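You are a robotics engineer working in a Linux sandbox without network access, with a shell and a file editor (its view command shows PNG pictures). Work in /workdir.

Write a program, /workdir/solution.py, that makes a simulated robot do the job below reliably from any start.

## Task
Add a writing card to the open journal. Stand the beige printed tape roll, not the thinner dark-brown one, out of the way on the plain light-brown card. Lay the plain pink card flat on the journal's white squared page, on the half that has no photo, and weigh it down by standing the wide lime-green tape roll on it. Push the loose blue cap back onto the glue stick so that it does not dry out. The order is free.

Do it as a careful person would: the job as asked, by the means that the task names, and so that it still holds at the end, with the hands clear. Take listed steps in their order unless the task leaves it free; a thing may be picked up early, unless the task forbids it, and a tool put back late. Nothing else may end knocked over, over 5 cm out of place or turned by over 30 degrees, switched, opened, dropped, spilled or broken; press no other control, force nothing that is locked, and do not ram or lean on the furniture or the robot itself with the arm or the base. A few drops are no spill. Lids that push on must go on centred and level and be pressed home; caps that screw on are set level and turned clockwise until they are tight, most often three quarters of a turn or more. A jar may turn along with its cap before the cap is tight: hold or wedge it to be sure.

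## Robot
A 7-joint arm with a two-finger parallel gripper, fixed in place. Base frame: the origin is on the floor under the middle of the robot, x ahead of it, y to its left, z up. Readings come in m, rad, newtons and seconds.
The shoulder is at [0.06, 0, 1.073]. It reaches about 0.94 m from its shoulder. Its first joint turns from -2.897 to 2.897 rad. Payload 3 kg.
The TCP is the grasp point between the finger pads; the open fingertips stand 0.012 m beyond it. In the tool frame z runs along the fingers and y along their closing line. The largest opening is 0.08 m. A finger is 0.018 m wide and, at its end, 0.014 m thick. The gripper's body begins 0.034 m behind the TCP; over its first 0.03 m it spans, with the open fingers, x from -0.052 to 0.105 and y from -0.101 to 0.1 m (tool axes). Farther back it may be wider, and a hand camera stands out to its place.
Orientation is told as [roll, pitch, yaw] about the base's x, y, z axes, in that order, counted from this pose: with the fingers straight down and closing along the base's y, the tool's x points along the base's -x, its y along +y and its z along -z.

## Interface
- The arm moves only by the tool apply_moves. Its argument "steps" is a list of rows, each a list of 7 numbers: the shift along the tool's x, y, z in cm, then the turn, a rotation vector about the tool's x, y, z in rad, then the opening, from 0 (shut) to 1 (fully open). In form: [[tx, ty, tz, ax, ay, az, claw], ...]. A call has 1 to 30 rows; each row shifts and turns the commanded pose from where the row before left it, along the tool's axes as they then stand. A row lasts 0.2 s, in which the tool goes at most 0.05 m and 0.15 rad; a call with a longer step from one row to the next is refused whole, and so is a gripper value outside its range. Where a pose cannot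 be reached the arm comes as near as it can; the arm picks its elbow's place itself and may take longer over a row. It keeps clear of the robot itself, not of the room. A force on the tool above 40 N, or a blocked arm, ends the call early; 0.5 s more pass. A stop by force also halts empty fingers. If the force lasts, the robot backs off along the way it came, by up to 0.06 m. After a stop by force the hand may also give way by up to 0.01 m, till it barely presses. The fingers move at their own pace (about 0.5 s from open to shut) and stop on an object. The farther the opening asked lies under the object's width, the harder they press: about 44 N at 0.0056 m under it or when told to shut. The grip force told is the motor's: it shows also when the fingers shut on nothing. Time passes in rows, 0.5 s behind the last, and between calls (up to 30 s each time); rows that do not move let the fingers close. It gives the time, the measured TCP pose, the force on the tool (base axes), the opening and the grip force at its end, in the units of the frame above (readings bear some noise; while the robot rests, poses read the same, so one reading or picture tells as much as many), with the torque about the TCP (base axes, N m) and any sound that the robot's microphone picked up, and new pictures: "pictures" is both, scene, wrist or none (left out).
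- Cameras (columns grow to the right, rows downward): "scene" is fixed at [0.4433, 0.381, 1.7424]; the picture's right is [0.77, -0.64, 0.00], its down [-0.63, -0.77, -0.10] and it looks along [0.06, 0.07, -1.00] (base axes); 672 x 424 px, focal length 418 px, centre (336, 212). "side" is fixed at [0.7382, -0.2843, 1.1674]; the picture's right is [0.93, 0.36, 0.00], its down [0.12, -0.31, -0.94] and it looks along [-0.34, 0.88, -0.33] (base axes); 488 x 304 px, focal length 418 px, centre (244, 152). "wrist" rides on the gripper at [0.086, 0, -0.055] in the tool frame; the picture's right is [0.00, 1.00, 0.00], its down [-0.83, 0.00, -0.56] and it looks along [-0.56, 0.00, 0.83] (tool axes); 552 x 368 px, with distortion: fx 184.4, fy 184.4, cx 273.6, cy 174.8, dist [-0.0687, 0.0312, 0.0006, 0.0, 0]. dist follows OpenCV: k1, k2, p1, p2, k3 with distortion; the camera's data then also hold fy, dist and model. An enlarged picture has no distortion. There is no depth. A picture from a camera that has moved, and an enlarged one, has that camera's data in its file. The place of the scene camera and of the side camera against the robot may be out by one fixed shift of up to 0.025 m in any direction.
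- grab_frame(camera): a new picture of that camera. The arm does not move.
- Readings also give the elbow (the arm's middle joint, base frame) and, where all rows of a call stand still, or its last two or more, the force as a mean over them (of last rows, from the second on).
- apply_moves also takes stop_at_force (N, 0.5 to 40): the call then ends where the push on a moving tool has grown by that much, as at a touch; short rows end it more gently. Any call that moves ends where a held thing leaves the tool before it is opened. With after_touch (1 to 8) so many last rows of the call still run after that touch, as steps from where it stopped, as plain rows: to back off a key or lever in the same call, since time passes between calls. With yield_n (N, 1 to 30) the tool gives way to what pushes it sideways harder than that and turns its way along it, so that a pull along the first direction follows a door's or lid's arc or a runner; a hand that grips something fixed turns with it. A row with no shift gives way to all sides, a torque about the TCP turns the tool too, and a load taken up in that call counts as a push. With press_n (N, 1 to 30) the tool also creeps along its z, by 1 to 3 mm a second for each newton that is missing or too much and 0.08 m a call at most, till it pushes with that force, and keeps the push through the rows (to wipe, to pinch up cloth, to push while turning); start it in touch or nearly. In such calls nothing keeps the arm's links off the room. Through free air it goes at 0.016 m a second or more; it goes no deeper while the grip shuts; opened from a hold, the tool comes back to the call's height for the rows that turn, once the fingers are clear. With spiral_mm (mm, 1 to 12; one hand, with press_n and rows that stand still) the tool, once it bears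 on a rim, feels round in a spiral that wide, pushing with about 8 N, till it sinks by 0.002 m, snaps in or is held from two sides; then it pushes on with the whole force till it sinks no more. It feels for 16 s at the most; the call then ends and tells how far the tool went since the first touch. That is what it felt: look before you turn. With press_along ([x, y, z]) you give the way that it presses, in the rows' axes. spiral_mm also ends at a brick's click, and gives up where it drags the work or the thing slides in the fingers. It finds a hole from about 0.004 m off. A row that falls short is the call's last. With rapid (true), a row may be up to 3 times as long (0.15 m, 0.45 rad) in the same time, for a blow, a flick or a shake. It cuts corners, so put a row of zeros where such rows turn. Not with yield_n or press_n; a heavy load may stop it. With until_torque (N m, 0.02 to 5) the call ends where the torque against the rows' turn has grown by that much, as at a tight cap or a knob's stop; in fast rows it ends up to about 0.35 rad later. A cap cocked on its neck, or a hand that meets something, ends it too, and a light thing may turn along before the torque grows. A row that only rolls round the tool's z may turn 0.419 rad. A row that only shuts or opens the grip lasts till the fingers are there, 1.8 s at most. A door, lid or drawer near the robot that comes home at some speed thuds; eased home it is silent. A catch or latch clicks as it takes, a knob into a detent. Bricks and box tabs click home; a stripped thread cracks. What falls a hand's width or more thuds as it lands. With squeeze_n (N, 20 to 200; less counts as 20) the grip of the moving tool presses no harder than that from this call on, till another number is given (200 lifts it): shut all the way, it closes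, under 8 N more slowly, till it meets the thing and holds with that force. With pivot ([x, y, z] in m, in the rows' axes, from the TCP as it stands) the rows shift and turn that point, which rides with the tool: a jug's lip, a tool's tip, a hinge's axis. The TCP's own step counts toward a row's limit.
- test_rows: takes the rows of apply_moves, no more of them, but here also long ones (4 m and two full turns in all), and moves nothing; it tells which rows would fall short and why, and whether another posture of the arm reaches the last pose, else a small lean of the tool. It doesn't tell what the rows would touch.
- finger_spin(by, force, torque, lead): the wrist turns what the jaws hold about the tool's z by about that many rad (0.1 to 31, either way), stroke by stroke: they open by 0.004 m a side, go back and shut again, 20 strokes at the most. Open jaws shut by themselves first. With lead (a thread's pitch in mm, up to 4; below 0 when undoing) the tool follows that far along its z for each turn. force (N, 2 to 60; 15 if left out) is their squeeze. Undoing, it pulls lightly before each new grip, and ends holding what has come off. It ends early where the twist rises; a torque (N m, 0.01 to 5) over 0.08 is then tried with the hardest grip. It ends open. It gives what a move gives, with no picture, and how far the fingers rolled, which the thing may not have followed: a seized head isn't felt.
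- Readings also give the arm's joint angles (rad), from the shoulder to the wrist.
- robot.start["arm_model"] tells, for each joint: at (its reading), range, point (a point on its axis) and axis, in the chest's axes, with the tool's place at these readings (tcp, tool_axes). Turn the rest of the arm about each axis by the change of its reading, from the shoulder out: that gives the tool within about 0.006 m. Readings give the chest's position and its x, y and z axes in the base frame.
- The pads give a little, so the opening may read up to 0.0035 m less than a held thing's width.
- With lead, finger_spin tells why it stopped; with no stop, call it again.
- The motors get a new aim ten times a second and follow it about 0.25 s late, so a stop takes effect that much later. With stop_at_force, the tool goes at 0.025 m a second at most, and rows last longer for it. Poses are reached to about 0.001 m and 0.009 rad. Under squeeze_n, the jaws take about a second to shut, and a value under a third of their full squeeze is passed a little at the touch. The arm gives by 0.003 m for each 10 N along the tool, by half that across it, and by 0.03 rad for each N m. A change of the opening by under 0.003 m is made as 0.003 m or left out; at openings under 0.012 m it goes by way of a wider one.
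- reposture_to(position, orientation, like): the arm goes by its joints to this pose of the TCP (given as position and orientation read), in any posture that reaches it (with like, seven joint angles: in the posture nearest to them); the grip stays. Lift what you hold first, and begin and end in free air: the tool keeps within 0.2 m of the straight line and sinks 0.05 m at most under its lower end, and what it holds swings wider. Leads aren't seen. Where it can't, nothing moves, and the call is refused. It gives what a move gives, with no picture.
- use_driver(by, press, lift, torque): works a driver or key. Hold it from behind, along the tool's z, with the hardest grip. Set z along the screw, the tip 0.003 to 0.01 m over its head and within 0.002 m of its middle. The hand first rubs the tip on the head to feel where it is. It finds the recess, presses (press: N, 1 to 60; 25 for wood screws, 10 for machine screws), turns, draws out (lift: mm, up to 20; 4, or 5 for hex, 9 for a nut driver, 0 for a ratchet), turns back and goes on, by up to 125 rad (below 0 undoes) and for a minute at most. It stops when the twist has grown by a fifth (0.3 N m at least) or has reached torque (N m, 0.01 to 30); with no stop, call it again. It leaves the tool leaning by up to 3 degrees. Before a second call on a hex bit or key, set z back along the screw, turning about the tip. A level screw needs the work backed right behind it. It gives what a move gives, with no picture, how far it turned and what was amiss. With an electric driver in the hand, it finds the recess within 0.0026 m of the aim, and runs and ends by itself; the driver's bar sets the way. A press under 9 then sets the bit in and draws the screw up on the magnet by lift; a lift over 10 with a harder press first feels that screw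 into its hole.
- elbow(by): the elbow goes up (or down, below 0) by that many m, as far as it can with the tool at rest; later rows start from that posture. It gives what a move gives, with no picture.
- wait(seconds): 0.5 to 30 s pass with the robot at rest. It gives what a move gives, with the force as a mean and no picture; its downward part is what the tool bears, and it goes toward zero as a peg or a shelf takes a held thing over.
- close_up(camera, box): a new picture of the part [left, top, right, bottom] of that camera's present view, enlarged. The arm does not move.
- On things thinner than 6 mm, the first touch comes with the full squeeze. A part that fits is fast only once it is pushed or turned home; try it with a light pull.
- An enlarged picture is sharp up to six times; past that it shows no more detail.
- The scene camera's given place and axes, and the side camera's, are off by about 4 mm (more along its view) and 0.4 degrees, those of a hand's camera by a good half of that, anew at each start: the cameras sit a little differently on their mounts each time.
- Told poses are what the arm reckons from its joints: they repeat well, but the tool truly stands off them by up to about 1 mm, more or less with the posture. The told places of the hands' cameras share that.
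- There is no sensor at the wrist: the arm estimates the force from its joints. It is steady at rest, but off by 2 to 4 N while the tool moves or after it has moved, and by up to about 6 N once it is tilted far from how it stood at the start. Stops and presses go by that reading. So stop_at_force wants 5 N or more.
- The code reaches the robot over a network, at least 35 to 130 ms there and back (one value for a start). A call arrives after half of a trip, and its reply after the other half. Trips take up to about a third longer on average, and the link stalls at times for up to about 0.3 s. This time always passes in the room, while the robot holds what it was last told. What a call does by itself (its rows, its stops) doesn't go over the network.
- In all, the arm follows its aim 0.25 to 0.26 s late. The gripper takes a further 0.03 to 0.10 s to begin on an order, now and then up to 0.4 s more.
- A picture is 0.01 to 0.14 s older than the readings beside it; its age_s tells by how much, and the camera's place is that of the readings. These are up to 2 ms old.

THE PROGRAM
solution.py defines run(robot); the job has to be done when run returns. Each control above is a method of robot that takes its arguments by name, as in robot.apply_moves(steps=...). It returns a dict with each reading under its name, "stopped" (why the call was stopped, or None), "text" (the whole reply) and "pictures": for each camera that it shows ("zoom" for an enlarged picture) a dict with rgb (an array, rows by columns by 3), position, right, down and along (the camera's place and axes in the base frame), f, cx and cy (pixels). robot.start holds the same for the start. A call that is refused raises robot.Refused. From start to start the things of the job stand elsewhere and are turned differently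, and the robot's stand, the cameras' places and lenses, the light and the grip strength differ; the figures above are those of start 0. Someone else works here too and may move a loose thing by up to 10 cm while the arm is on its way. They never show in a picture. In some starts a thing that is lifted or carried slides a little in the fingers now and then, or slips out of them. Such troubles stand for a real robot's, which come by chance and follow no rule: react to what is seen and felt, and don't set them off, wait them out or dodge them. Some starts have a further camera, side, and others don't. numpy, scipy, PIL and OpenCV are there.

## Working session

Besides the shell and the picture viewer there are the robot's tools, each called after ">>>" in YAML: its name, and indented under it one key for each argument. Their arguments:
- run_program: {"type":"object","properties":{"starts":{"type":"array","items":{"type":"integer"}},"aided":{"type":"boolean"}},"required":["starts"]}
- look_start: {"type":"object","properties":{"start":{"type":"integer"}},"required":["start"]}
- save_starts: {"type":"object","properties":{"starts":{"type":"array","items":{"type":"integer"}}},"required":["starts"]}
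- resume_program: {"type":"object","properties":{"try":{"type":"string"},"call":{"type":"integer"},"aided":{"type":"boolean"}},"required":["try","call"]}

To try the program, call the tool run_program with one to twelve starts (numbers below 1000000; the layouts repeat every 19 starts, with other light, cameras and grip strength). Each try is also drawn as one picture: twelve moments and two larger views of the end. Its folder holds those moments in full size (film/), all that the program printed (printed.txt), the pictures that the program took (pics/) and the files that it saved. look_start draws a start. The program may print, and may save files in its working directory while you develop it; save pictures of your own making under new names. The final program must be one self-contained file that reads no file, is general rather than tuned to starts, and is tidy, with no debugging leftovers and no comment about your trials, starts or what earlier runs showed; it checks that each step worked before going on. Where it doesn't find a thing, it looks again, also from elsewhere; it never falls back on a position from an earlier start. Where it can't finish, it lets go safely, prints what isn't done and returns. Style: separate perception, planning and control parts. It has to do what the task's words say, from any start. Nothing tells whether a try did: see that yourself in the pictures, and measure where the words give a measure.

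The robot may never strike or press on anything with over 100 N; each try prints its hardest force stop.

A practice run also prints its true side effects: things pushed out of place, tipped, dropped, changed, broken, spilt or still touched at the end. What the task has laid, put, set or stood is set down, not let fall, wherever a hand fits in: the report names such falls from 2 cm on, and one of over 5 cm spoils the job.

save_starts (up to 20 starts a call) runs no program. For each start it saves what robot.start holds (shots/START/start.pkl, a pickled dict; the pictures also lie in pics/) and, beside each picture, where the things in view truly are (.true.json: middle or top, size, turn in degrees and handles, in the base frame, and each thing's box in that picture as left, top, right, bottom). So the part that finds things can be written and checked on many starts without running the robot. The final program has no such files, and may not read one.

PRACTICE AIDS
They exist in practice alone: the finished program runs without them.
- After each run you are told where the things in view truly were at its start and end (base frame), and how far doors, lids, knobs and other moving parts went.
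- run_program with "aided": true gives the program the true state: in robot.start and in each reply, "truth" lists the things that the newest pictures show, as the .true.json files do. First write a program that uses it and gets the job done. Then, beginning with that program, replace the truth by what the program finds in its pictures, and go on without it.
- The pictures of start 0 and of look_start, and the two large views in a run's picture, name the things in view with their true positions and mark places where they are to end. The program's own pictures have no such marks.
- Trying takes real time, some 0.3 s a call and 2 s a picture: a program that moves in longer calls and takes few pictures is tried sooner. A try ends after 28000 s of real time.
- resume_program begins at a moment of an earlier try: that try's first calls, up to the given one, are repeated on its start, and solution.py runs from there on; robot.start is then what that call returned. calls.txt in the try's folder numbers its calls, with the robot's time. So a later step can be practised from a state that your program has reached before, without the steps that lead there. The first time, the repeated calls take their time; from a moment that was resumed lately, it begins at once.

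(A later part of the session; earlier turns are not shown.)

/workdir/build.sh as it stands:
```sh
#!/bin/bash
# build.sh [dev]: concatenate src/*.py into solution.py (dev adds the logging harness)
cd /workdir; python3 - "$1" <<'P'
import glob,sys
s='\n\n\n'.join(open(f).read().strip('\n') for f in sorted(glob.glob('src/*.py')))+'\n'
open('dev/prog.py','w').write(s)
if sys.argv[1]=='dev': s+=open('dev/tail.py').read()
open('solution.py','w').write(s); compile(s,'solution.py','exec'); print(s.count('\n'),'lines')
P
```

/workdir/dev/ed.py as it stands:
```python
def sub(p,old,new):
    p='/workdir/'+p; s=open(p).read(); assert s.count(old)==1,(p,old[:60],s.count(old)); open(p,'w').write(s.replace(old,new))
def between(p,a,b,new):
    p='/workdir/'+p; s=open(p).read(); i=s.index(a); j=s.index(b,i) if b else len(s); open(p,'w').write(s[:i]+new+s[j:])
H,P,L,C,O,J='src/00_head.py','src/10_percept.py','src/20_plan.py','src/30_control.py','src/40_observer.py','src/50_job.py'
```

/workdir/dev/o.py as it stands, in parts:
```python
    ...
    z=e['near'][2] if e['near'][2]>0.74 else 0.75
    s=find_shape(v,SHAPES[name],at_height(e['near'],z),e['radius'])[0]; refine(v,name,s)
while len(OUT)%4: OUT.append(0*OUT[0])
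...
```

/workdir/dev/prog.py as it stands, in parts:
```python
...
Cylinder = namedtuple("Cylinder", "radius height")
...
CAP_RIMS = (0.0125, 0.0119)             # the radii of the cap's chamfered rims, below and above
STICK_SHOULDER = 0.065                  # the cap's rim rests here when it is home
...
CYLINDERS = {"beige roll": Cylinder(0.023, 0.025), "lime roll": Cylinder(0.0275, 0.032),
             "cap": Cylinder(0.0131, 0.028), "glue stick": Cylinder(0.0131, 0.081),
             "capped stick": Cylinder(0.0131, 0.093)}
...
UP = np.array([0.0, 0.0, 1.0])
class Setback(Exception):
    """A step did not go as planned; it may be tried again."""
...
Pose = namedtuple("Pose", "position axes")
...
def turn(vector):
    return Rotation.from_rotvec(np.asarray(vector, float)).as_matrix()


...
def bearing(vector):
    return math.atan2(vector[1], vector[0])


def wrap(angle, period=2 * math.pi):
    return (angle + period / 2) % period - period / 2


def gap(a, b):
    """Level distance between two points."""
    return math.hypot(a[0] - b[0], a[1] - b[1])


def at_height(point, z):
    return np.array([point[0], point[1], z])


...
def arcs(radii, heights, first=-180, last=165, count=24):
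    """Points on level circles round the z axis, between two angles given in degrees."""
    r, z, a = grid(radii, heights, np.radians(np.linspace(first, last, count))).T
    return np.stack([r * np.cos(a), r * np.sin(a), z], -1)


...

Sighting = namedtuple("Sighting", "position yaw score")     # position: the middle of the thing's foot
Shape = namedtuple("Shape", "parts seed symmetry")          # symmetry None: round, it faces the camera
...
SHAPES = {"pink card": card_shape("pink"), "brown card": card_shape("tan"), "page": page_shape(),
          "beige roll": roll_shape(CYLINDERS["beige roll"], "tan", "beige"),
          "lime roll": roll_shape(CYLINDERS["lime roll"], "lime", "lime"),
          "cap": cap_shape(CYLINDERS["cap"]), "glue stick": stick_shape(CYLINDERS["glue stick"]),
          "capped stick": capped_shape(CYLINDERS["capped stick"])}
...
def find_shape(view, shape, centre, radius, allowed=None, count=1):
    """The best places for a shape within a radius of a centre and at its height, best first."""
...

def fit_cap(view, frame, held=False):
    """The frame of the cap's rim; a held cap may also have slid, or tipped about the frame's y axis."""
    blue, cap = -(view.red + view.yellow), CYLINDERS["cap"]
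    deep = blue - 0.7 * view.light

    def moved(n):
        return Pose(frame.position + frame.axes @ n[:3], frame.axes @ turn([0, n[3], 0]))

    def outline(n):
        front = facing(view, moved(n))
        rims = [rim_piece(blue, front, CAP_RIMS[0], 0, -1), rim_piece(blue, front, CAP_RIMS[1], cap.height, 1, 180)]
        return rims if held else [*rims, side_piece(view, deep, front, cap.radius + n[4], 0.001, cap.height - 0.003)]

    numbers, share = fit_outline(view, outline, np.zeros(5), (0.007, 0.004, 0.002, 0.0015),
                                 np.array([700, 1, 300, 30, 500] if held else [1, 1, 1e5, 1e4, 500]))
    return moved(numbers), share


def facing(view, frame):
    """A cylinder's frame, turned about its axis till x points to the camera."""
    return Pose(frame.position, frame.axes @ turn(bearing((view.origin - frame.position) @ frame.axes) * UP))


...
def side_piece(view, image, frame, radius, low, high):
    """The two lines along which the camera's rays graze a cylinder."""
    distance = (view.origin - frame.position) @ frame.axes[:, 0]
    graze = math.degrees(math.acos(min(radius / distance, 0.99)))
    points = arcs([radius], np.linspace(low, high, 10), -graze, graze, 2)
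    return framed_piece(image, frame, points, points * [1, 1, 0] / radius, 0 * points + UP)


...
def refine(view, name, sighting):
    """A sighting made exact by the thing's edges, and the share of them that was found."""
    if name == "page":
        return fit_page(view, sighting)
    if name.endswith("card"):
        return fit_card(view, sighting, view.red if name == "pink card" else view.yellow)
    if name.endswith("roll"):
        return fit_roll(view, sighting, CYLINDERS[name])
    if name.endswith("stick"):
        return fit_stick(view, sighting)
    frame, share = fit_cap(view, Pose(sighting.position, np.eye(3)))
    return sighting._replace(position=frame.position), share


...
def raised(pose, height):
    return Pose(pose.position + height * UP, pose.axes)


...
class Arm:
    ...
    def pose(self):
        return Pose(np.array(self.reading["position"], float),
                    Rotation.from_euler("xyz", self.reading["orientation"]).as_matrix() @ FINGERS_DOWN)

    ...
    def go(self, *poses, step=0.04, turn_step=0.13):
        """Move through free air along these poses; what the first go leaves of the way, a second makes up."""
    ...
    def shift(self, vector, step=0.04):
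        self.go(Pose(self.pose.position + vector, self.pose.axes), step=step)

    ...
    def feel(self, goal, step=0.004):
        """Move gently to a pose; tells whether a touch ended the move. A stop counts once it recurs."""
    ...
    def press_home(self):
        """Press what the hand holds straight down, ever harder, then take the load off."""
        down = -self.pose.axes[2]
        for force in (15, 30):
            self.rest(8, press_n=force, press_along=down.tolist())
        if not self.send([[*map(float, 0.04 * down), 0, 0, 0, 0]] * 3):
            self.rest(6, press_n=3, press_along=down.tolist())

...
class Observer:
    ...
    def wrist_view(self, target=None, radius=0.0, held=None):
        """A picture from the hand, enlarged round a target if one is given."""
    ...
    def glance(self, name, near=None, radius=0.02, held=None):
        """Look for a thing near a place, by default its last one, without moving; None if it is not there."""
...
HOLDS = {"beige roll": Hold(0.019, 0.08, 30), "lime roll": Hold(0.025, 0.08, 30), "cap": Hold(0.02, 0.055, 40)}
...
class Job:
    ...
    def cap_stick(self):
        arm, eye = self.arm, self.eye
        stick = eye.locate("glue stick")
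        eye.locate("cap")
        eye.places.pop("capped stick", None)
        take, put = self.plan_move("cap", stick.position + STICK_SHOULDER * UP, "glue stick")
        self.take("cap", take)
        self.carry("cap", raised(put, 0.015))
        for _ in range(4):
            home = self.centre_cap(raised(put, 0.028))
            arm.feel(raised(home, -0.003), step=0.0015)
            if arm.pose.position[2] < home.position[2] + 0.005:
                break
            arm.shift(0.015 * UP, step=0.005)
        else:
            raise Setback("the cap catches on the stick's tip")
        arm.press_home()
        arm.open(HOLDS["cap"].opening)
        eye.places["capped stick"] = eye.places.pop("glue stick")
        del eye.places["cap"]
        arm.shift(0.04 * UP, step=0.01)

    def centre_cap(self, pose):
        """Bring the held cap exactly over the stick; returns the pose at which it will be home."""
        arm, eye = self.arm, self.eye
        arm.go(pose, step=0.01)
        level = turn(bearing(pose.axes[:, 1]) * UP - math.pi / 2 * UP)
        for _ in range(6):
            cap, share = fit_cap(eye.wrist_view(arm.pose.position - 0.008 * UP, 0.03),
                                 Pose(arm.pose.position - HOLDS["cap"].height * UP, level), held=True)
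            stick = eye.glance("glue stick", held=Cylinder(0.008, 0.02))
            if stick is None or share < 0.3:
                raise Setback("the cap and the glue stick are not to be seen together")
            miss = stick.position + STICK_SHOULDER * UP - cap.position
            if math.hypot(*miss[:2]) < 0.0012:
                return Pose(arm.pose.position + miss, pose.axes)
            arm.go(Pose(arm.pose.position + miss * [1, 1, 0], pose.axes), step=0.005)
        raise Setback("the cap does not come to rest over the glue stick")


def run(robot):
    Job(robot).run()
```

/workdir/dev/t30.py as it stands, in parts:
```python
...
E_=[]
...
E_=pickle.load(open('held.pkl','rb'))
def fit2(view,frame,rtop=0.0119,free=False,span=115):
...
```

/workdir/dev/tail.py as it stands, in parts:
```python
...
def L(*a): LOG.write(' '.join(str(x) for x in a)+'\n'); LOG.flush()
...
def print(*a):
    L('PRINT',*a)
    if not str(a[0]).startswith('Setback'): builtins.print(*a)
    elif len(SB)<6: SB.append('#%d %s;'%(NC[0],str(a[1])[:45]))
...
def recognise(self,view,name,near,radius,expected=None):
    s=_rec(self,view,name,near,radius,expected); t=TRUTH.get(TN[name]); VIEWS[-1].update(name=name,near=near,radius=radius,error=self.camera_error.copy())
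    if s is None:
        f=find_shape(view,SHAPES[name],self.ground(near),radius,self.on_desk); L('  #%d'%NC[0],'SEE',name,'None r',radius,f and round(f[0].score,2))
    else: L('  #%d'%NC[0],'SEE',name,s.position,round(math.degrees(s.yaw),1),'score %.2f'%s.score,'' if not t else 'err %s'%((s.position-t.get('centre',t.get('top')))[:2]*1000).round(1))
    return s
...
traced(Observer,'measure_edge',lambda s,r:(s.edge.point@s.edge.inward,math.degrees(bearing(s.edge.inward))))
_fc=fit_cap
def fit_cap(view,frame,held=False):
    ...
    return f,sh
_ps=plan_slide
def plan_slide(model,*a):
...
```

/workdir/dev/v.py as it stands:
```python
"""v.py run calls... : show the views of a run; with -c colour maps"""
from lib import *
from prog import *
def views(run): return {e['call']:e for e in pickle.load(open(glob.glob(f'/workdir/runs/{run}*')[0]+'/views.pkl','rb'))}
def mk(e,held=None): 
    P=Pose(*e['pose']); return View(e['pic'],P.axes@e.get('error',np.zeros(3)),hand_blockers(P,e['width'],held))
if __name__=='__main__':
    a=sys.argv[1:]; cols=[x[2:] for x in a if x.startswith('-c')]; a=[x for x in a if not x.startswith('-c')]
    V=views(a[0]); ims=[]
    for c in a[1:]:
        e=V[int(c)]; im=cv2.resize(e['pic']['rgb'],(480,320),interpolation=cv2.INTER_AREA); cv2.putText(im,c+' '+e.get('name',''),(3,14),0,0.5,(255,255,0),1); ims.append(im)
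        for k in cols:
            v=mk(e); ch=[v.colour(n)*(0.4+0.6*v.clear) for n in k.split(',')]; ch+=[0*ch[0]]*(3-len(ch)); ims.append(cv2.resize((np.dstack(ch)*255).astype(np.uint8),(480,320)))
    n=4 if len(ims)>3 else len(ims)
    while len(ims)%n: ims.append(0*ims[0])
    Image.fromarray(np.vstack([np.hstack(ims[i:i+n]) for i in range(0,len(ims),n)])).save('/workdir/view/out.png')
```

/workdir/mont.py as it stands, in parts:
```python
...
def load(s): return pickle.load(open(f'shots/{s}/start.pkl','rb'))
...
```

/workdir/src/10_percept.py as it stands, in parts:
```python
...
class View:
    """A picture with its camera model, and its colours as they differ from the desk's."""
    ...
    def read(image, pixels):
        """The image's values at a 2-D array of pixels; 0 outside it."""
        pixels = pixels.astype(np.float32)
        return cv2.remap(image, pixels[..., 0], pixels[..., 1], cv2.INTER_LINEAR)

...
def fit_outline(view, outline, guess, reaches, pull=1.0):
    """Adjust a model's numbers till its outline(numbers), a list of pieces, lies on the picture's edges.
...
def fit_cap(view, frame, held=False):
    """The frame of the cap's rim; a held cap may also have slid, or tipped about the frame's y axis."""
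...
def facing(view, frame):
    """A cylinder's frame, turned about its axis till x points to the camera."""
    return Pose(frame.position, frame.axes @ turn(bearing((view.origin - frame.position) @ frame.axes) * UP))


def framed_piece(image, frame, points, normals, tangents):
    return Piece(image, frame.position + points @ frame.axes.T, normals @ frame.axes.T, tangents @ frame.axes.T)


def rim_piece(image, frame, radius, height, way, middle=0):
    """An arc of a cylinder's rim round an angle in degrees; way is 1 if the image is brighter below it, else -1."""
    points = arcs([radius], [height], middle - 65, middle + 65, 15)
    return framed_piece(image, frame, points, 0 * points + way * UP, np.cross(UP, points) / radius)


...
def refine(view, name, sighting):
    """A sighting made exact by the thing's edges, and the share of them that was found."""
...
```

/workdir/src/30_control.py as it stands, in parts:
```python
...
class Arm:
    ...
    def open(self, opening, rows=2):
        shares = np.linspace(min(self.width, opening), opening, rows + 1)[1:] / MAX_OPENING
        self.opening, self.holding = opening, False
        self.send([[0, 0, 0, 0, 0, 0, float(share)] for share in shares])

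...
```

```bash
cd /workdir/dev && cat > t31.py <<'E'
from t30 import *
import ast
def grip_err(run,c):
    desk=None; g=None
    for l in open(f'../runs/{run}/log.txt'):
        m=re.match(r'  #(\d+) SEE cap \[\s*\S+\s+\S+\s+([\d.]+)',l)
        if m and int(m.group(1))<c: desk=float(m.group(2))
        m=re.match(r"  #(\d+) apply 3 \{'squeeze_n': 40\} t \S+ (\[.*?\])",l)
        if m and int(m.group(1))<c and desk: g=ast.literal_eval(m.group(2))[2]-desk-0.02
    return g
def fit3(view,frame,joint):
    blue,cap=-(view.red+view.yellow),CYLINDERS['cap']
    def moved(n): return Pose(frame.position+frame.axes@n[:3],frame.axes)
    def low(n): return [rim_piece(blue,facing(view,moved(n)),CAP_RIMS[0],0,-1)]
    n,sh=prog.fit_outline(view,low,np.zeros(3),(0.006,0.003,0.0015),np.array([1,1,1e5]))
    ring=arcs([1.0],[0],-115,115,25)
    def both(n):
        f=facing(view,moved(n)); return low(n)+[rim_piece(blue,f,CAP_RIMS[1],cap.height,1,180),framed_piece(view.light,f,0.0119*ring+cap.height*UP,ring,np.cross(UP,ring))]
    m,s2=prog.fit_outline(view,both,n,(0.0012,0.001),np.array([1,1,joint]))
    return n,sh,m,s2
for run,c,e in E_:
    g=grip_err(run,c)
    P=Pose(*e['pose']); v=View(e['pic'],P.axes@e['error']); fr=Pose(P.position-(0.02+g)*UP,turn((bearing(P.axes[:,1])-math.pi/2)*UP))
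    f,sh=fit_cap(v,fr,True); o=(f.position-fr.position)@fr.axes*1000
    n,s2=fit2(v,fr); a,sa,b,sb=fit3(v,fr,2000); t=e['truth'].get('glue cap')
    print(run[-3:],c,'g %4.1f'%(g*1000),'old %5.1f %4.1f %5.1f s%.2f'%(*o,sh),'| new %5.1f %5.1f s%.2f'%(n[0]*1000,n[2]*1000,s2),'| pinned %5.1f %4.1f s%.2f'%(*a[:2]*1000,sa),'| joint %5.1f %5.1f s%.2f'%(b[0]*1000,b[2]*1000,sb),'| true z %.1f'%((t['centre'][2]-0.014-fr.position[2])*1000))
E
python3 t31.py
```

```text
rt7 173 g  0.0 old   0.6 -0.5  -0.6 s0.70 | new   0.9  -0.9 s0.79 | pinned  -0.1 -0.4 s0.78 | joint   0.7  -0.9 s0.74 | true z -1.1
rt9 221 g  0.4 old   1.4 -0.4  -0.7 s0.88 | new   1.2  -0.4 s0.77 | pinned   0.7 -0.3 s0.88 | joint   1.3  -0.8 s0.80 | true z 0.0
100 170 g -0.6 old   2.4  1.3  -0.8 s0.94 | new   0.2   1.9 s0.71 | pinned   1.7  1.4 s0.95 | joint   2.4  -0.7 s0.74 | true z -0.4
103 215 g  0.0 old  -0.5  1.5  -1.0 s0.97 | new  -0.7  -0.8 s0.80 | pinned  -1.4  1.5 s0.95 | joint  -0.4  -0.9 s0.85 | true z 0.4
107 164 g -0.1 old   1.2 -0.4  -0.9 s0.88 | new  -0.9   1.6 s0.67 | pinned   0.4 -0.3 s0.93 | joint   1.1  -0.7 s0.69 | true z -1.1
108 295 g  0.3 old   1.2  0.5  -0.7 s0.99 | new  -1.1   2.1 s0.64 | pinned   0.5  0.5 s0.98 | joint   1.1  -0.6 s0.71 | true z 0.1
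200 170 g  0.0 old   0.7 -0.3  -0.8 s0.74 | new  -0.5   0.4 s0.81 | pinned  -0.3 -0.3 s0.91 | joint   0.4  -0.6 s0.69 | true z -0.4
201 148 g -0.4 old   2.5  0.1  -0.2 s0.91 | new   2.5  -0.3 s0.74 | pinned   2.2  0.1 s0.89 | joint   2.4  -0.1 s0.79 | true z 0.4
202 176 g -0.2 old   0.5  0.3  -0.9 s0.94 | new  -6.3   7.3 s0.56 | pinned  -0.4  0.3 s0.96 | joint   0.5  -0.8 s0.71 | true z -0.6
204 167 g  0.3 old   1.9 -1.4  -0.8 s0.89 | new   2.1  -1.0 s0.76 | pinned   1.1 -1.4 s0.92 | joint   1.9  -0.8 s0.79 | true z -0.2
205 155 g -0.6 old  -1.2  0.3  -0.6 s0.88 | new  -3.2   1.4 s0.65 | pinned  -2.1  0.4 s0.90 | joint  -1.7  -0.3 s0.64 | true z -0.5
206 151 g  0.3 old  -0.6  1.0  -0.3 s0.97 | new  -1.7   1.0 s0.77 | pinned  -0.8  1.0 s0.93 | joint  -0.5  -0.2 s0.83 | true z -0.4
207 160 g -0.2 old  -4.7  0.2   4.7 s0.57 | new  -0.2   0.2 s0.79 | pinned  -0.0  0.2 s0.94 | joint   0.0  -0.0 s0.84 | true z -0.3
208 158 g  0.3 old   0.6 -1.7  -1.0 s0.95 | new   0.5  -0.9 s0.78 | pinned  -0.3 -1.6 s0.89 | joint   0.8  -1.0 s0.84 | true z -0.9
203 157 g -0.0 old   1.3  0.9  -1.0 s0.93 | new  -9.0  10.9 s0.54 | pinned   0.2  0.9 s0.95 | joint   1.2  -0.9 s0.69 | true z -1.1
209 149 g  0.6 old   0.8  0.5  -0.4 s0.81 | new   0.1   0.3 s0.76 | pinned   0.5  0.6 s0.96 | joint   0.7  -0.1 s0.74 | true z 0.3
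210 164 g  0.0 old  -1.9  0.1   2.6 s0.66 | new  -0.4   0.9 s0.79 | pinned   0.2 -0.1 s0.94 | joint   0.5  -0.3 s0.71 | true z -0.6
210 167 g  0.0 old  -5.3  0.2   5.0 s0.60 | new  -0.3   0.8 s0.79 | pinned   0.4  0.2 s0.95 | joint   0.4  -0.0 s0.74 | true z -0.6
210 170 g  0.0 old  -2.2 -0.2   2.0 s0.70 | new  -0.2   0.3 s0.80 | pinned  -0.2 -0.4 s0.95 | joint   0.7  -0.8 s0.73 | true z -0.5
211 150 g -0.0 old   1.6 -0.4  -0.2 s0.97 | new   1.6  -0.3 s0.83 | pinned   1.3 -0.4 s0.96 | joint   1.7  -0.2 s0.88 | true z -0.5
213 168 g -0.2 old   0.2 -0.2  -0.7 s0.95 | new  -0.3  -0.2 s0.77 | pinned  -0.4 -0.1 s0.92 | joint   0.3  -0.7 s0.84 | true z -0.2
214 162 g -0.2 old   0.0  1.2  -0.1 s0.97 | new   0.1  -0.3 s0.80 | pinned  -0.2  1.2 s0.94 | joint  -0.0  -0.1 s0.84 | true z 0.1
215 170 g -0.3 old   1.4  0.1  -2.3 s0.93 | new  -0.1  -0.4 s0.75 | pinned  -0.8  0.2 s0.97 | joint   1.3  -2.2 s0.78 | true z -2.0
216 377 g  0.2 old   1.6  0.5   0.1 s0.97 | new  -0.1   2.0 s0.71 | pinned   1.6  0.6 s0.95 | joint   1.6   0.1 s0.82 | true z 0.6
217 222 g -0.3 old  -0.1  0.6  -0.6 s0.96 | new  -0.0  -0.8 s0.78 | pinned  -0.7  0.7 s0.92 | joint  -0.1  -0.6 s0.84 | true z 0.4
218 293 g  0.0 old   0.3  0.2  -0.7 s0.98 | new  -2.2   2.6 s0.76 | pinned  -0.3  0.3 s0.96 | joint   0.3  -0.6 s0.77 | true z -0.3
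219 154 g -1.0 old   1.3  1.0  -0.7 s0.79 | new   1.2  -0.8 s0.74 | pinned   0.5  1.1 s0.83 | joint   1.2  -0.7 s0.74 | true z -0.1
```

```bash
cd /workdir && PYTHONPATH=dev python3 - <<'E'
from ed import *
sub(P,'''Sighting = namedtuple("Sighting", "position yaw score")     # position: the middle of the thing's foot''',
 '''Sighting = namedtuple("Sighting", "position yaw score lying", defaults=[False])     # position: the middle of the foot''')
between(P,"def fit_cap(view","def facing(",'''def cap_frame(view, cap):
    """The frame of the cap's end that is farther from the camera; z runs along the cap."""
    if not cap.lying:
        return facing(view, Pose(cap.position, np.eye(3)))
    radius, height = CYLINDERS["cap"]
    front = bearing(view.origin - cap.position)
    axes = turn((front + wrap(cap.yaw - front, math.pi)) * UP) @ turn([0, math.pi / 2, 0])
    return facing(view, Pose(cap.position + radius * UP - height / 2 * axes[:, 2], axes))


def fit_cap(view, sighting):
    """The place of a standing or a lying cap from its outline."""
    blue, (radius, height) = -(view.red + view.yellow), CYLINDERS["cap"]
    deep = blue - 0.7 * view.light

    def moved(n):
        return sighting._replace(position=at_height(n, sighting.position[2]), yaw=n[2])

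    def outline(n):
        frame = cap_frame(view, moved(n))
        end_in_view = (view.origin - frame.position) @ frame.axes[:, 2] > height
        return [rim_piece(blue, frame, CAP_RIMS[0], 0, -1),
                rim_piece(blue, frame, CAP_RIMS[1], height, 1, 180 if end_in_view else 0),
                side_piece(view, deep, frame, radius + n[3], 0.001, height - 0.003)]

    numbers, share = fit_outline(view, outline, [*sighting.position[:2], sighting.yaw, 0],
                                 (0.007, 0.004, 0.002, 0.0015), np.array([1, 1, 1, 500]))
    return moved(numbers), share


def fit_loose_cap(view, sighting):
    """The cap as it was expected to be; or, if that fits badly, in the posture that fits best."""
    fits = [fit_cap(view, sighting)]
    if fits[0][1] < 0.7:
        fits.append(fit_cap(view, sighting._replace(lying=False)))
        fits += [fit_cap(view, sighting._replace(yaw=yaw, lying=True)) for yaw in np.arange(8) * math.pi / 8]
    return max(fits, key=lambda fit: fit[1] - 0.1 * fit[0].lying)


def fit_held_cap(view, frame):
    """Where the rim of the cap in the fingers is: it was gripped a little off the frame, or has slid along it."""
    blue, height = -(view.red + view.yellow), CYLINDERS["cap"].height

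    def outline(n):
        front = facing(view, Pose(frame.position + frame.axes @ n, frame.axes))
        return [rim_piece(blue, front, CAP_RIMS[0], 0, -1), rim_piece(blue, front, CAP_RIMS[1], height, 1, 180),
                rim_piece(view.light, front, CAP_RIMS[1], height, -1)]

    fits = []
    for pull, doubt in (([1, 1, 1e5], 0.0), ([1e5, 1, 1], 0.12)):
        numbers, _ = fit_outline(view, lambda n: outline(n)[:1], np.zeros(3), (0.007, 0.003, 0.0015), np.array(pull))
        numbers, share = fit_outline(view, outline, numbers, (0.0015, 0.001), np.array([1, 1, 2000]))
        fits.append((frame.position + frame.axes @ numbers, share - doubt))
    return max(fits, key=lambda fit: fit[1])


''')
sub(P,'''    frame, share = fit_cap(view, Pose(sighting.position, np.eye(3)))
    return sighting._replace(position=frame.position), share
''','''    return fit_loose_cap(view, sighting)
''')
between(J,"        for _ in range(4):\n            home","        arm.press_home()",'''        for offset in (0.0, 0.0015, -0.0015, 0.003, -0.003):
            home = self.centre_cap(raised(put, 0.028), offset)
            arm.feel(raised(home, -0.003), step=0.0015)
            if arm.pose.position[2] < home.position[2] + 0.007:
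                break
            arm.shift(0.015 * UP, step=0.005)
        else:
            raise Setback("the cap catches on the stick's tip")
''')
between(J,"    def centre_cap(","def run(robot)",'''    def centre_cap(self, pose, offset):
        """Bring the held cap over the stick, but for an offset along the camera's view; returns its pose at home."""
        arm, eye = self.arm, self.eye
        arm.go(pose, step=0.01)
        level = turn(bearing(pose.axes[:, 1]) * UP - math.pi / 2 * UP)
        for _ in range(6):
            cap, share = fit_held_cap(eye.wrist_view(arm.pose.position - 0.008 * UP, 0.03),
                                      Pose(arm.pose.position - (HOLDS["cap"].height + self.grip_error) * UP, level))
            stick = eye.glance("glue stick", held=Cylinder(0.008, 0.02))
            if stick is None or share < 0.3:
                raise Setback("the cap and the glue stick are not to be seen together")
            miss = stick.position + STICK_SHOULDER * UP + offset * level[:, 0] - cap
            if math.hypot(*miss[:2]) < 0.0012:
                return Pose(arm.pose.position + miss, pose.axes)
            arm.go(Pose(arm.pose.position + miss * [1, 1, 0], pose.axes), step=0.005)
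        raise Setback("the cap does not come to rest over the glue stick")


''')
between('dev/tail.py',"_fc=fit_cap","_ps=plan_slide",'''_fc=fit_held_cap
def fit_held_cap(view,frame):
    p,sh=_fc(view,frame)
    t=TRUTH.get('glue cap'); L('  held cap',(p-frame.position)@frame.axes*1000,'share %.2f'%sh,t and ('err',(p+0.014*UP-t['centre'])*1000,t['tilt']))
    return p,sh
''')
sub('dev/tail.py',"'score %.2f'%s.score,","'score %.2f'%s.score,'LYING' if s.lying else '',")
E
./build.sh dev; cd dev; cat > t32.py <<'E'
import prog,re,ast,time
from v import *
E_=pickle.load(open('held.pkl','rb'))
out=[]
for run,c,e in E_:
    P=Pose(*e['pose']); v=View(e['pic'],P.axes@e['error']); s=run[-3:]
    for dz in (0,0.005):
        fr=Pose(P.position-(0.02-dz)*UP,turn((bearing(P.axes[:,1])-math.pi/2)*UP))
        p,sh=fit_held_cap(v,fr); o=(p-fr.position)@fr.axes*1000; s+=' | %4.1f %4.1f s%.2f'%(o[0],o[2]+dz*1000,sh)
    out.append(s)
for i in range(0,27,3): print('     '.join(out[i:i+3]))
for run in ['027_start210','026_start200','026_start204','026_start207','027_start213','027_start216']:
    out=[]
    for c,e in views(run).items():
        if e.get('name')!='cap' or len(out)>26: continue
        v=mk(e); t=e['truth']['glue cap']; f=find_shape(v,SHAPES['cap'],at_height(e['near'],0.75),e['radius'])
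        if not f or f[0].score<0.3: continue
        a=fit_cap(v,f[0]); b=max((fit_cap(v,f[0]._replace(yaw=y,lying=True)) for y in np.arange(8)*math.pi/8),key=lambda x:x[1]); w=b if b[1]-0.1>a[1] else a
        out.append('%d t%d r%.2f st%.2f ly%.2f y%3d e%.1f'%(c,t['tilt'],f[0].score,a[1],b[1],math.degrees(b[0].yaw)%180,gap(w[0].position,t['centre'])*1000))
    print(run[-3:],' | '.join(out))
E
time python3 t32.py
```

```text
1656 lines
rt7 |  0.7 -0.9 s0.80 |  0.7 -0.9 s0.68     rt9 |  1.3 -1.2 s0.90 |  1.3 -1.2 s0.77     100 |  2.5 -0.2 s0.89 |  2.4 -0.1 s0.89
103 | -0.5 -0.9 s0.98 | -0.4 -0.9 s0.85     107 |  1.2 -0.8 s0.82 |  1.2 -0.8 s0.70     108 |  1.2 -1.0 s0.86 |  1.2 -1.0 s0.74
200 |  0.5 -0.7 s0.78 |  0.5 -0.7 s0.65     201 |  2.4  0.3 s0.93 |  2.3  0.3 s0.91     202 |  0.5 -0.6 s0.88 |  0.5 -0.6 s0.76
204 |  1.9 -1.1 s0.92 |  1.9 -1.1 s0.80     205 | -1.6  0.2 s0.80 | -1.6  0.2 s0.67     206 | -0.5 -0.6 s0.97 | -0.4 -0.6 s0.85
207 |  0.0  0.2 s0.97 |  0.0  0.2 s0.85     208 |  0.8 -1.3 s0.96 |  0.8 -1.3 s0.84     203 |  1.2 -1.0 s0.83 |  1.2 -1.0 s0.71
209 |  0.7 -0.7 s0.84 |  0.7 -0.7 s0.72     210 |  0.6 -0.3 s0.79 |  0.6 -0.3 s0.67     210 |  0.5 -0.1 s0.84 |  0.4 -0.1 s0.73
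210 |  0.8 -0.8 s0.82 |  0.8 -0.8 s0.70     211 |  1.6 -0.2 s0.98 |  1.6 -0.2 s0.86     213 |  0.3 -0.5 s0.96 |  0.3 -0.5 s0.84
214 | -0.0  0.1 s0.97 | -0.0  0.1 s0.85     215 |  1.3 -2.0 s0.92 |  1.3 -2.0 s0.80     216 |  1.6 -0.1 s0.97 |  1.6 -0.1 s0.85
217 | -0.1 -0.3 s0.97 | -0.1 -0.3 s0.85     218 |  0.5 -0.7 s0.95 |  0.5 -0.7 s0.83     219 |  1.2  0.3 s0.82 |  1.2  0.4 s0.70Traceback (most recent call last):
  File "/workdir/dev/t32.py", line 18, in <module>
    a=fit_cap(v,f[0]); b=max((fit_cap(v,f[0]._replace(yaw=y,lying=True)) for y in np.arange(8)*math.pi/8),key=lambda x:x[1]); w=b if b[1]-0.1>a[1] else a
                         ~~~^^^^^^^^^^^^^^^^^^^^^^^^^^^^^^^^^^^^^^^^^^^^^^^^^^^^^^^^^^^^^^^^^^^^^^^^^^^^^^^^^^^^^^^^^^^^^^^^
  File "/workdir/dev/t32.py", line 18, in <genexpr>
    a=fit_cap(v,f[0]); b=max((fit_cap(v,f[0]._replace(yaw=y,lying=True)) for y in np.arange(8)*math.pi/8),key=lambda x:x[1]); w=b if b[1]-0.1>a[1] else a
                              ~~~~~~~^^^^^^^^^^^^^^^^^^^^^^^^^^^^^^^^^^^
  File "/workdir/dev/prog.py", line 463, in fit_cap
    numbers, share = fit_outline(view, outline, [*sighting.position[:2], sighting.yaw, 0],
                     ~~~~~~~~~~~^^^^^^^^^^^^^^^^^^^^^^^^^^^^^^^^^^^^^^^^^^^^^^^^^^^^^^^^^^
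                                 (0.007, 0.004, 0.002, 0.0015), np.array([1, 1, 1, 500]))
                                 ^^^^^^^^^^^^^^^^^^^^^^^^^^^^^^^^^^^^^^^^^^^^^^^^^^^^^^^^
  File "/workdir/dev/prog.py", line 378, in fit_outline
    numbers = least_squares(lambda trial: np.r_[misses(trial) * weights, (trial - guess) * pull], numbers,
              ~~~~~~~~~~~~~^^^^^^^^^^^^^^^^^^^^^^^^^^^^^^^^^^^^^^^^^^^^^^^^^^^^^^^^^^^^^^^^^^^^^^^^^^^^^^^
                            loss="soft_l1", f_scale=slack / 4, x_scale=1e-3).x
                            ^^^^^^^^^^^^^^^^^^^^^^^^^^^^^^^^^^^^^^^^^^^^^^^^
    return func(*args, **kwargs)
    result = trf(vector_fun.fun, vector_fun.jac, x0, f0, J0, lb, ub, ftol, xtol,
                 gtol, max_nfev, x_scale, loss_function, tr_solver,
                 tr_options.copy(), verbose, callback=callback_wrapped)
    return trf_no_bounds(
        fun, jac, x0, f0, J0, ftol, xtol, gtol, max_nfev, x_scale,
        loss_function, tr_solver, tr_options, verbose, callback=callback)
    f_new = fun(x_new)
    self._update_fun()
    ~~~~~~~~~~~~~~~~^^
    self.f = self.fun_wrapped(xp_copy(self.x))
             ~~~~~~~~~~~~~~~~^^^^^^^^^^^^^^^^^
    return np.atleast_1d(self.fun(x))
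                         ~~~~~~~~^^^
    return self.f(x, *self.args, **self.kwargs)
           ~~~~~~^^^^^^^^^^^^^^^^^^^^^^^^^^^^^^
  File "/workdir/dev/prog.py", line 378, in <lambda>
    numbers = least_squares(lambda trial: np.r_[misses(trial) * weights, (trial - guess) * pull], numbers,
                                                ~~~~~~^^^^^^^
  File "/workdir/dev/prog.py", line 375, in misses
    pixels = view.project(np.vstack([piece.points for piece in outline(trial)]))
                                                               ~~~~~~~^^^^^^^
  File "/workdir/dev/prog.py", line 461, in outline
    side_piece(view, deep, frame, radius + n[3], 0.001, height - 0.003)]
    ~~~~~~~~~~^^^^^^^^^^^^^^^^^^^^^^^^^^^^^^^^^^^^^^^^^^^^^^^^^^^^^^^^^
  File "/workdir/dev/prog.py", line 512, in side_piece
    graze = math.degrees(math.acos(min(radius / distance, 0.99)))
                         ~~~~~~~~~^^^^^^^^^^^^^^^^^^^^^^^^^^^^^^
ValueError: math domain error

real	0m9.740s
user	0m9.367s
sys	0m0.328s
```

```bash
cd /workdir && PYTHONPATH=dev python3 - <<'E'
from ed import *
between(P,"def cap_frame(view","def fit_loose_cap(",'''def cap_frame(cap):
    """The frame of one end of the cap; z runs along the cap: upwards, or along the yaw if it lies."""
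    if not cap.lying:
        return Pose(cap.position, np.eye(3))
    radius, height = CYLINDERS["cap"]
    axes = turn(cap.yaw * UP) @ turn([0, math.pi / 2, 0])
    return Pose(cap.position + radius * UP - height / 2 * axes[:, 2], axes)


def fit_cap(view, cap):
    """The place of a standing or a lying cap from its outline; its yaw is told towards the camera."""
    blue, (radius, height) = -(view.red + view.yellow), CYLINDERS["cap"]
    deep, front = blue - 0.7 * view.light, bearing(view.origin - cap.position)
    cap = cap._replace(yaw=front + wrap(cap.yaw - front, math.pi))
    shows_end = (view.origin - cap_frame(cap).position) @ cap_frame(cap).axes[:, 2] > height

    def moved(n):
        return cap._replace(position=at_height(n, cap.position[2]), yaw=n[2])

    def outline(n):
        frame = facing(view, cap_frame(moved(n)))
        return [rim_piece(blue, frame, CAP_RIMS[0], 0, -1),
                rim_piece(blue, frame, CAP_RIMS[1], height, 1, 180 if shows_end else 0),
                side_piece(view, deep, frame, radius + n[3], 0.001, height - 0.003)]

    numbers, share = fit_outline(view, outline, [*cap.position[:2], cap.yaw, 0], (0.007, 0.004, 0.002, 0.0015),
                                 np.array([1, 1, 1, 500]))
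    return moved(numbers), share


''')
sub(P,"math.acos(min(radius / distance, 0.99))","math.acos(np.clip(radius / distance, 0, 0.99))")
E
./build.sh dev; cd dev; time python3 t32.py | tail -6
```

```text
1656 lines
210 18 t0 r0.72 st0.77 ly0.45 y 16 e0.9 | 153 t0 r0.71 st0.78 ly0.42 y 21 e1.5 | 156 t0 r0.86 st0.97 ly0.71 y 31 e1.3 | 158 t0 r0.76 st0.96 ly0.63 y121 e2.3 | 219 t90 r0.52 st0.23 ly0.94 y 78 e1.7 | 221 t90 r0.53 st0.25 ly0.96 y 78 e1.1 | 222 t90 r0.54 st0.84 ly0.96 y 80 e2.0 | 225 t90 r0.68 st0.44 ly0.96 y 78 e0.9 | 227 t90 r0.54 st0.42 ly0.89 y 77 e1.8 | 233 t90 r0.55 st0.18 ly0.96 y 78 e1.3 | 236 t90 r0.57 st0.36 ly0.99 y 77 e0.4 | 242 t90 r0.60 st0.20 ly0.95 y 78 e1.2 | 245 t90 r0.57 st0.29 ly0.95 y 75 e2.0 | 247 t90 r0.52 st0.39 ly0.91 y 74 e2.9 | 284 t90 r0.71 st0.36 ly0.96 y 57 e1.4 | 287 t90 r0.66 st0.49 ly0.98 y 57 e2.2 | 289 t90 r0.57 st0.40 ly0.99 y 57 e2.7 | 309 t90 r0.49 st0.78 ly0.96 y 57 e2.1 | 311 t90 r0.76 st0.36 ly0.96 y 56 e1.1 | 314 t90 r0.65 st0.52 ly0.94 y 56 e1.5 | 320 t90 r0.70 st0.30 ly0.95 y 56 e1.2 | 323 t90 r0.70 st0.39 ly0.88 y 55 e0.8 | 325 t90 r0.54 st0.38 ly0.88 y 57 e0.5 | 335 t90 r0.44 st0.27 ly0.80 y162 e1.8 | 336 t90 r0.55 st0.65 ly1.00 y161 e2.1 | 339 t90 r0.54 st0.32 ly1.00 y162 e1.0 | 341 t90 r0.48 st0.36 ly0.92 y163 e0.8
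200 18 t0 r0.78 st0.69 ly0.45 y 23 e2.9 | 159 t0 r0.74 st0.75 ly0.44 y 20 e1.9 | 162 t0 r0.86 st0.96 ly0.69 y 32 e1.6 | 164 t0 r0.82 st0.95 ly0.61 y124 e2.8
204 18 t0 r0.77 st0.73 ly0.46 y 89 e1.2 | 138 t0 r0.73 st0.75 ly0.41 y112 e0.5 | 141 t0 r0.80 st0.96 ly0.60 y133 e2.1 | 143 t0 r0.65 st0.92 ly0.60 y 25 e2.1 | 154 t0 r0.69 st0.92 ly0.65 y 95 e0.8 | 156 t0 r0.71 st0.74 ly0.41 y 85 e1.0 | 159 t0 r0.83 st0.97 ly0.68 y143 e2.0 | 161 t0 r0.72 st0.97 ly0.59 y 37 e2.1
207 19 t0 r0.72 st0.52 ly0.41 y 43 e9.9 | 149 t0 r0.72 st0.74 ly0.38 y111 e0.6 | 152 t0 r0.82 st0.95 ly0.72 y113 e1.1 | 154 t0 r0.60 st0.88 ly0.56 y 17 e1.6
213 18 t0 r0.75 st0.81 ly0.46 y 46 e1.6 | 157 t0 r0.73 st0.73 ly0.39 y138 e1.0 | 160 t0 r0.81 st0.97 ly0.62 y 48 e1.1 | 162 t0 r0.72 st0.98 ly0.60 y139 e1.2
216 18 t0 r0.78 st0.65 ly0.52 y 44 e7.4 | 366 t0 r0.79 st0.81 ly0.50 y 37 e0.9 | 369 t0 r0.90 st0.96 ly0.71 y129 e1.5 | 371 t0 r0.78 st0.96 ly0.56 y 22 e0.8
real	1m9.462s
user	1m7.511s
sys	0m1.010s
```

```bash
cd /workdir/dev && sed -i 's/if name==.held.:/if False:/' o.py && python3 - <<'E'
import re
s=open('o.py').read()
s=s.replace("refine(v,name,s)","(fit_cap(v,s) if name=='cap' else refine(v,name,s))")
open('o.py','w').write(s)
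E
python3 o.py 026_start207:19 027_start216:18 026_start200:159 027_start213:157
```

```text
(no output)
```

View /workdir/view/out.png

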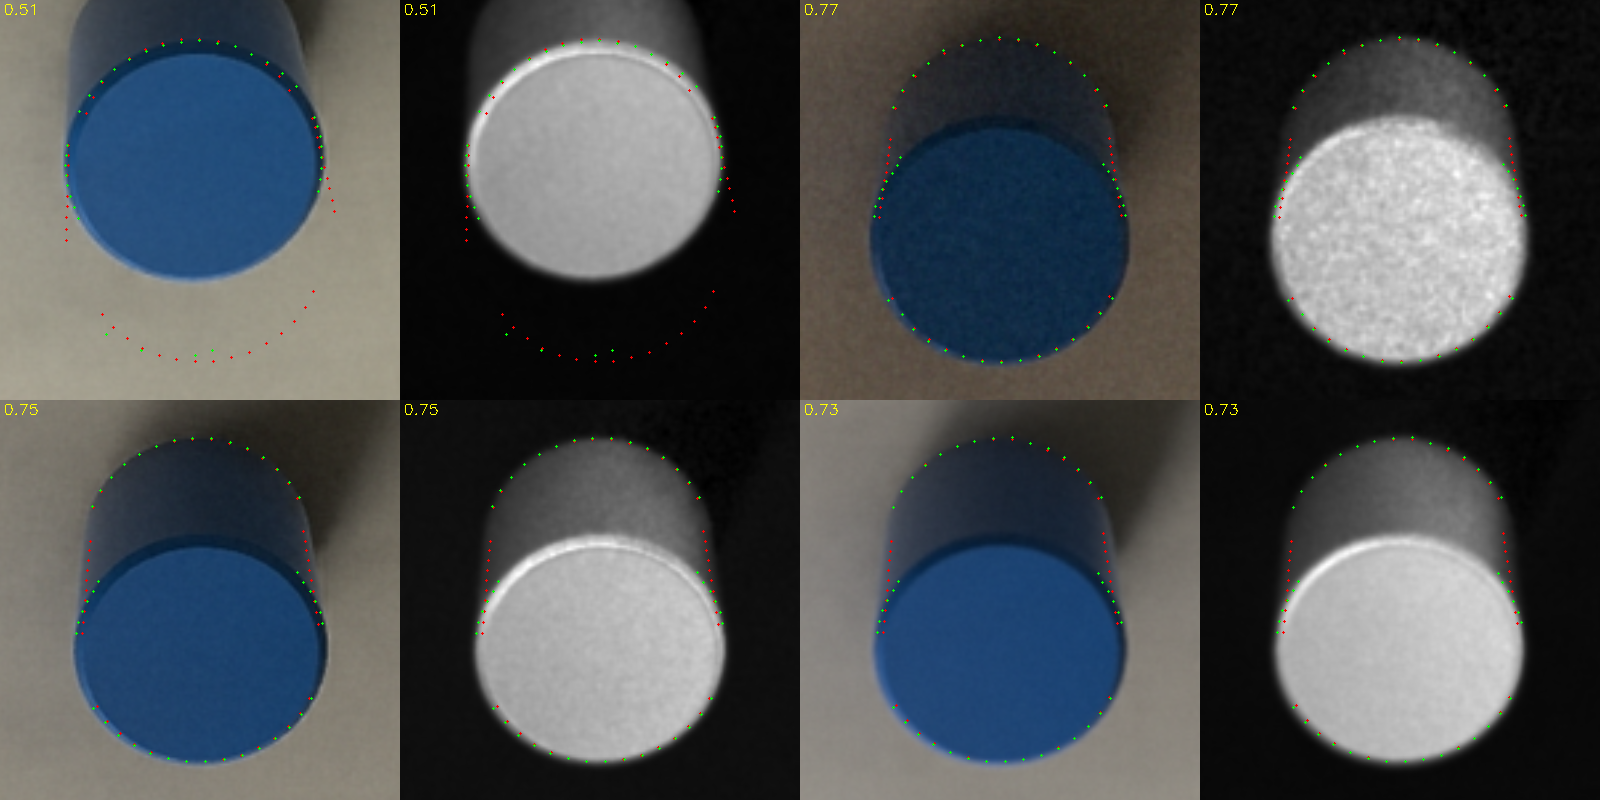

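```bash
cd /workdir && PYTHONPATH=dev python3 - <<'E'
from ed import *
sub(P,'''    blue, (radius, height) = -(view.red + view.yellow), CYLINDERS["cap"]
    deep, front = blue - 0.7 * view.light,''','''    blue, (radius, height) = np.tanh(-1.5 * (view.red + view.yellow)), CYLINDERS["cap"]
    deep, front = blue - 0.4 * view.light,''')
E
./build.sh dev; cd dev; sed -i "s/^for run,c,e in E_:/for run,c,e in E_[:0]:/; s/^for i in range(0,27,3).*//; s/'%d t%d r%.2f st%.2f ly%.2f y%3d e%.1f'%(c,t\['tilt'\],f\[0\].score,/'%d t%d st%.2f ly%.2f y%3d e%.1f'%(c,t['tilt'],/; s/len(out)>26/len(out)>15/; s/'027_start216'\]/'027_start216','027_start218','026_start202','022_start103','027_start203']/" t32.py; time python3 t32.py
```

```text
1656 lines
210 18 t0 st0.94 ly0.47 y134 e1.1 | 153 t0 st0.75 ly0.46 y135 e1.7 | 156 t0 st1.00 ly0.67 y 46 e1.3 | 158 t0 st0.99 ly0.68 y136 e2.2 | 219 t90 st0.27 ly0.97 y 77 e1.4 | 221 t90 st0.48 ly1.00 y 77 e0.9 | 222 t90 st0.91 ly1.00 y 76 e1.5 | 225 t90 st0.42 ly0.96 y 77 e0.8 | 227 t90 st0.30 ly0.92 y 77 e1.8 | 233 t90 st0.32 ly0.98 y 77 e1.4 | 236 t90 st0.26 ly0.97 y 78 e0.6 | 242 t90 st0.35 ly1.00 y 77 e1.0 | 245 t90 st0.32 ly0.98 y 76 e2.0 | 247 t90 st0.34 ly0.99 y 76 e2.6 | 284 t90 st0.39 ly0.98 y 56 e1.5 | 287 t90 st0.55 ly0.98 y 57 e2.2
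200 18 t0 st0.46 ly0.47 y135 e3.1 | 159 t0 st0.85 ly0.43 y 40 e2.1 | 162 t0 st0.98 ly0.70 y 48 e1.6 | 164 t0 st0.97 ly0.63 y138 e2.6
204 18 t0 st0.43 ly0.49 y 38 e1.4 | 138 t0 st0.85 ly0.48 y 42 e0.3 | 141 t0 st1.00 ly0.70 y115 e2.0 | 143 t0 st0.98 ly0.64 y 41 e2.3 | 154 t0 st0.95 ly0.81 y 75 e0.6 | 156 t0 st0.86 ly0.47 y 38 e1.0 | 159 t0 st0.99 ly0.70 y125 e1.9 | 161 t0 st0.99 ly0.61 y 34 e2.2
207 19 t0 st0.69 ly0.43 y 44 e1.1 | 149 t0 st0.76 ly0.47 y107 e0.8 | 152 t0 st1.00 ly0.72 y128 e1.1 | 154 t0 st0.92 ly0.68 y 24 e1.4
213 18 t0 st0.71 ly0.49 y 37 e1.9 | 157 t0 st0.75 ly0.42 y 34 e1.2 | 160 t0 st1.00 ly0.72 y 30 e1.2 | 162 t0 st1.00 ly0.62 y138 e1.1
216 18 t0 st0.75 ly0.41 y126 e1.2 | 366 t0 st0.93 ly0.48 y 22 e0.7 | 369 t0 st1.00 ly0.73 y111 e1.4 | 371 t0 st0.98 ly0.58 y 37 e1.0
218 19 t0 st0.98 ly0.48 y112 e1.3 | 282 t0 st0.97 ly0.50 y108 e1.1 | 285 t0 st0.99 ly0.74 y 33 e0.4 | 287 t0 st0.99 ly0.66 y123 e0.2
202 18 t0 st0.41 ly0.46 y 47 e3.0 | 165 t0 st0.73 ly0.45 y 58 e1.2 | 168 t0 st1.00 ly0.72 y 31 e0.5 | 170 t0 st0.98 ly0.63 y138 e0.6
103 18 t0 st0.85 ly0.51 y 34 e2.1 | 204 t0 st0.77 ly0.46 y118 e1.9 | 207 t0 st0.99 ly0.62 y128 e3.4 | 209 t0 st0.89 ly0.63 y 21 e1.8
203 18 t0 st0.39 ly0.47 y 53 e2.8 | 146 t0 st0.70 ly0.54 y 44 e1.5 | 149 t0 st0.98 ly0.70 y119 e0.6 | 151 t0 st0.98 ly0.61 y 44 e0.9
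real	1m6.749s
user	1m5.264s
sys	0m0.690s
```

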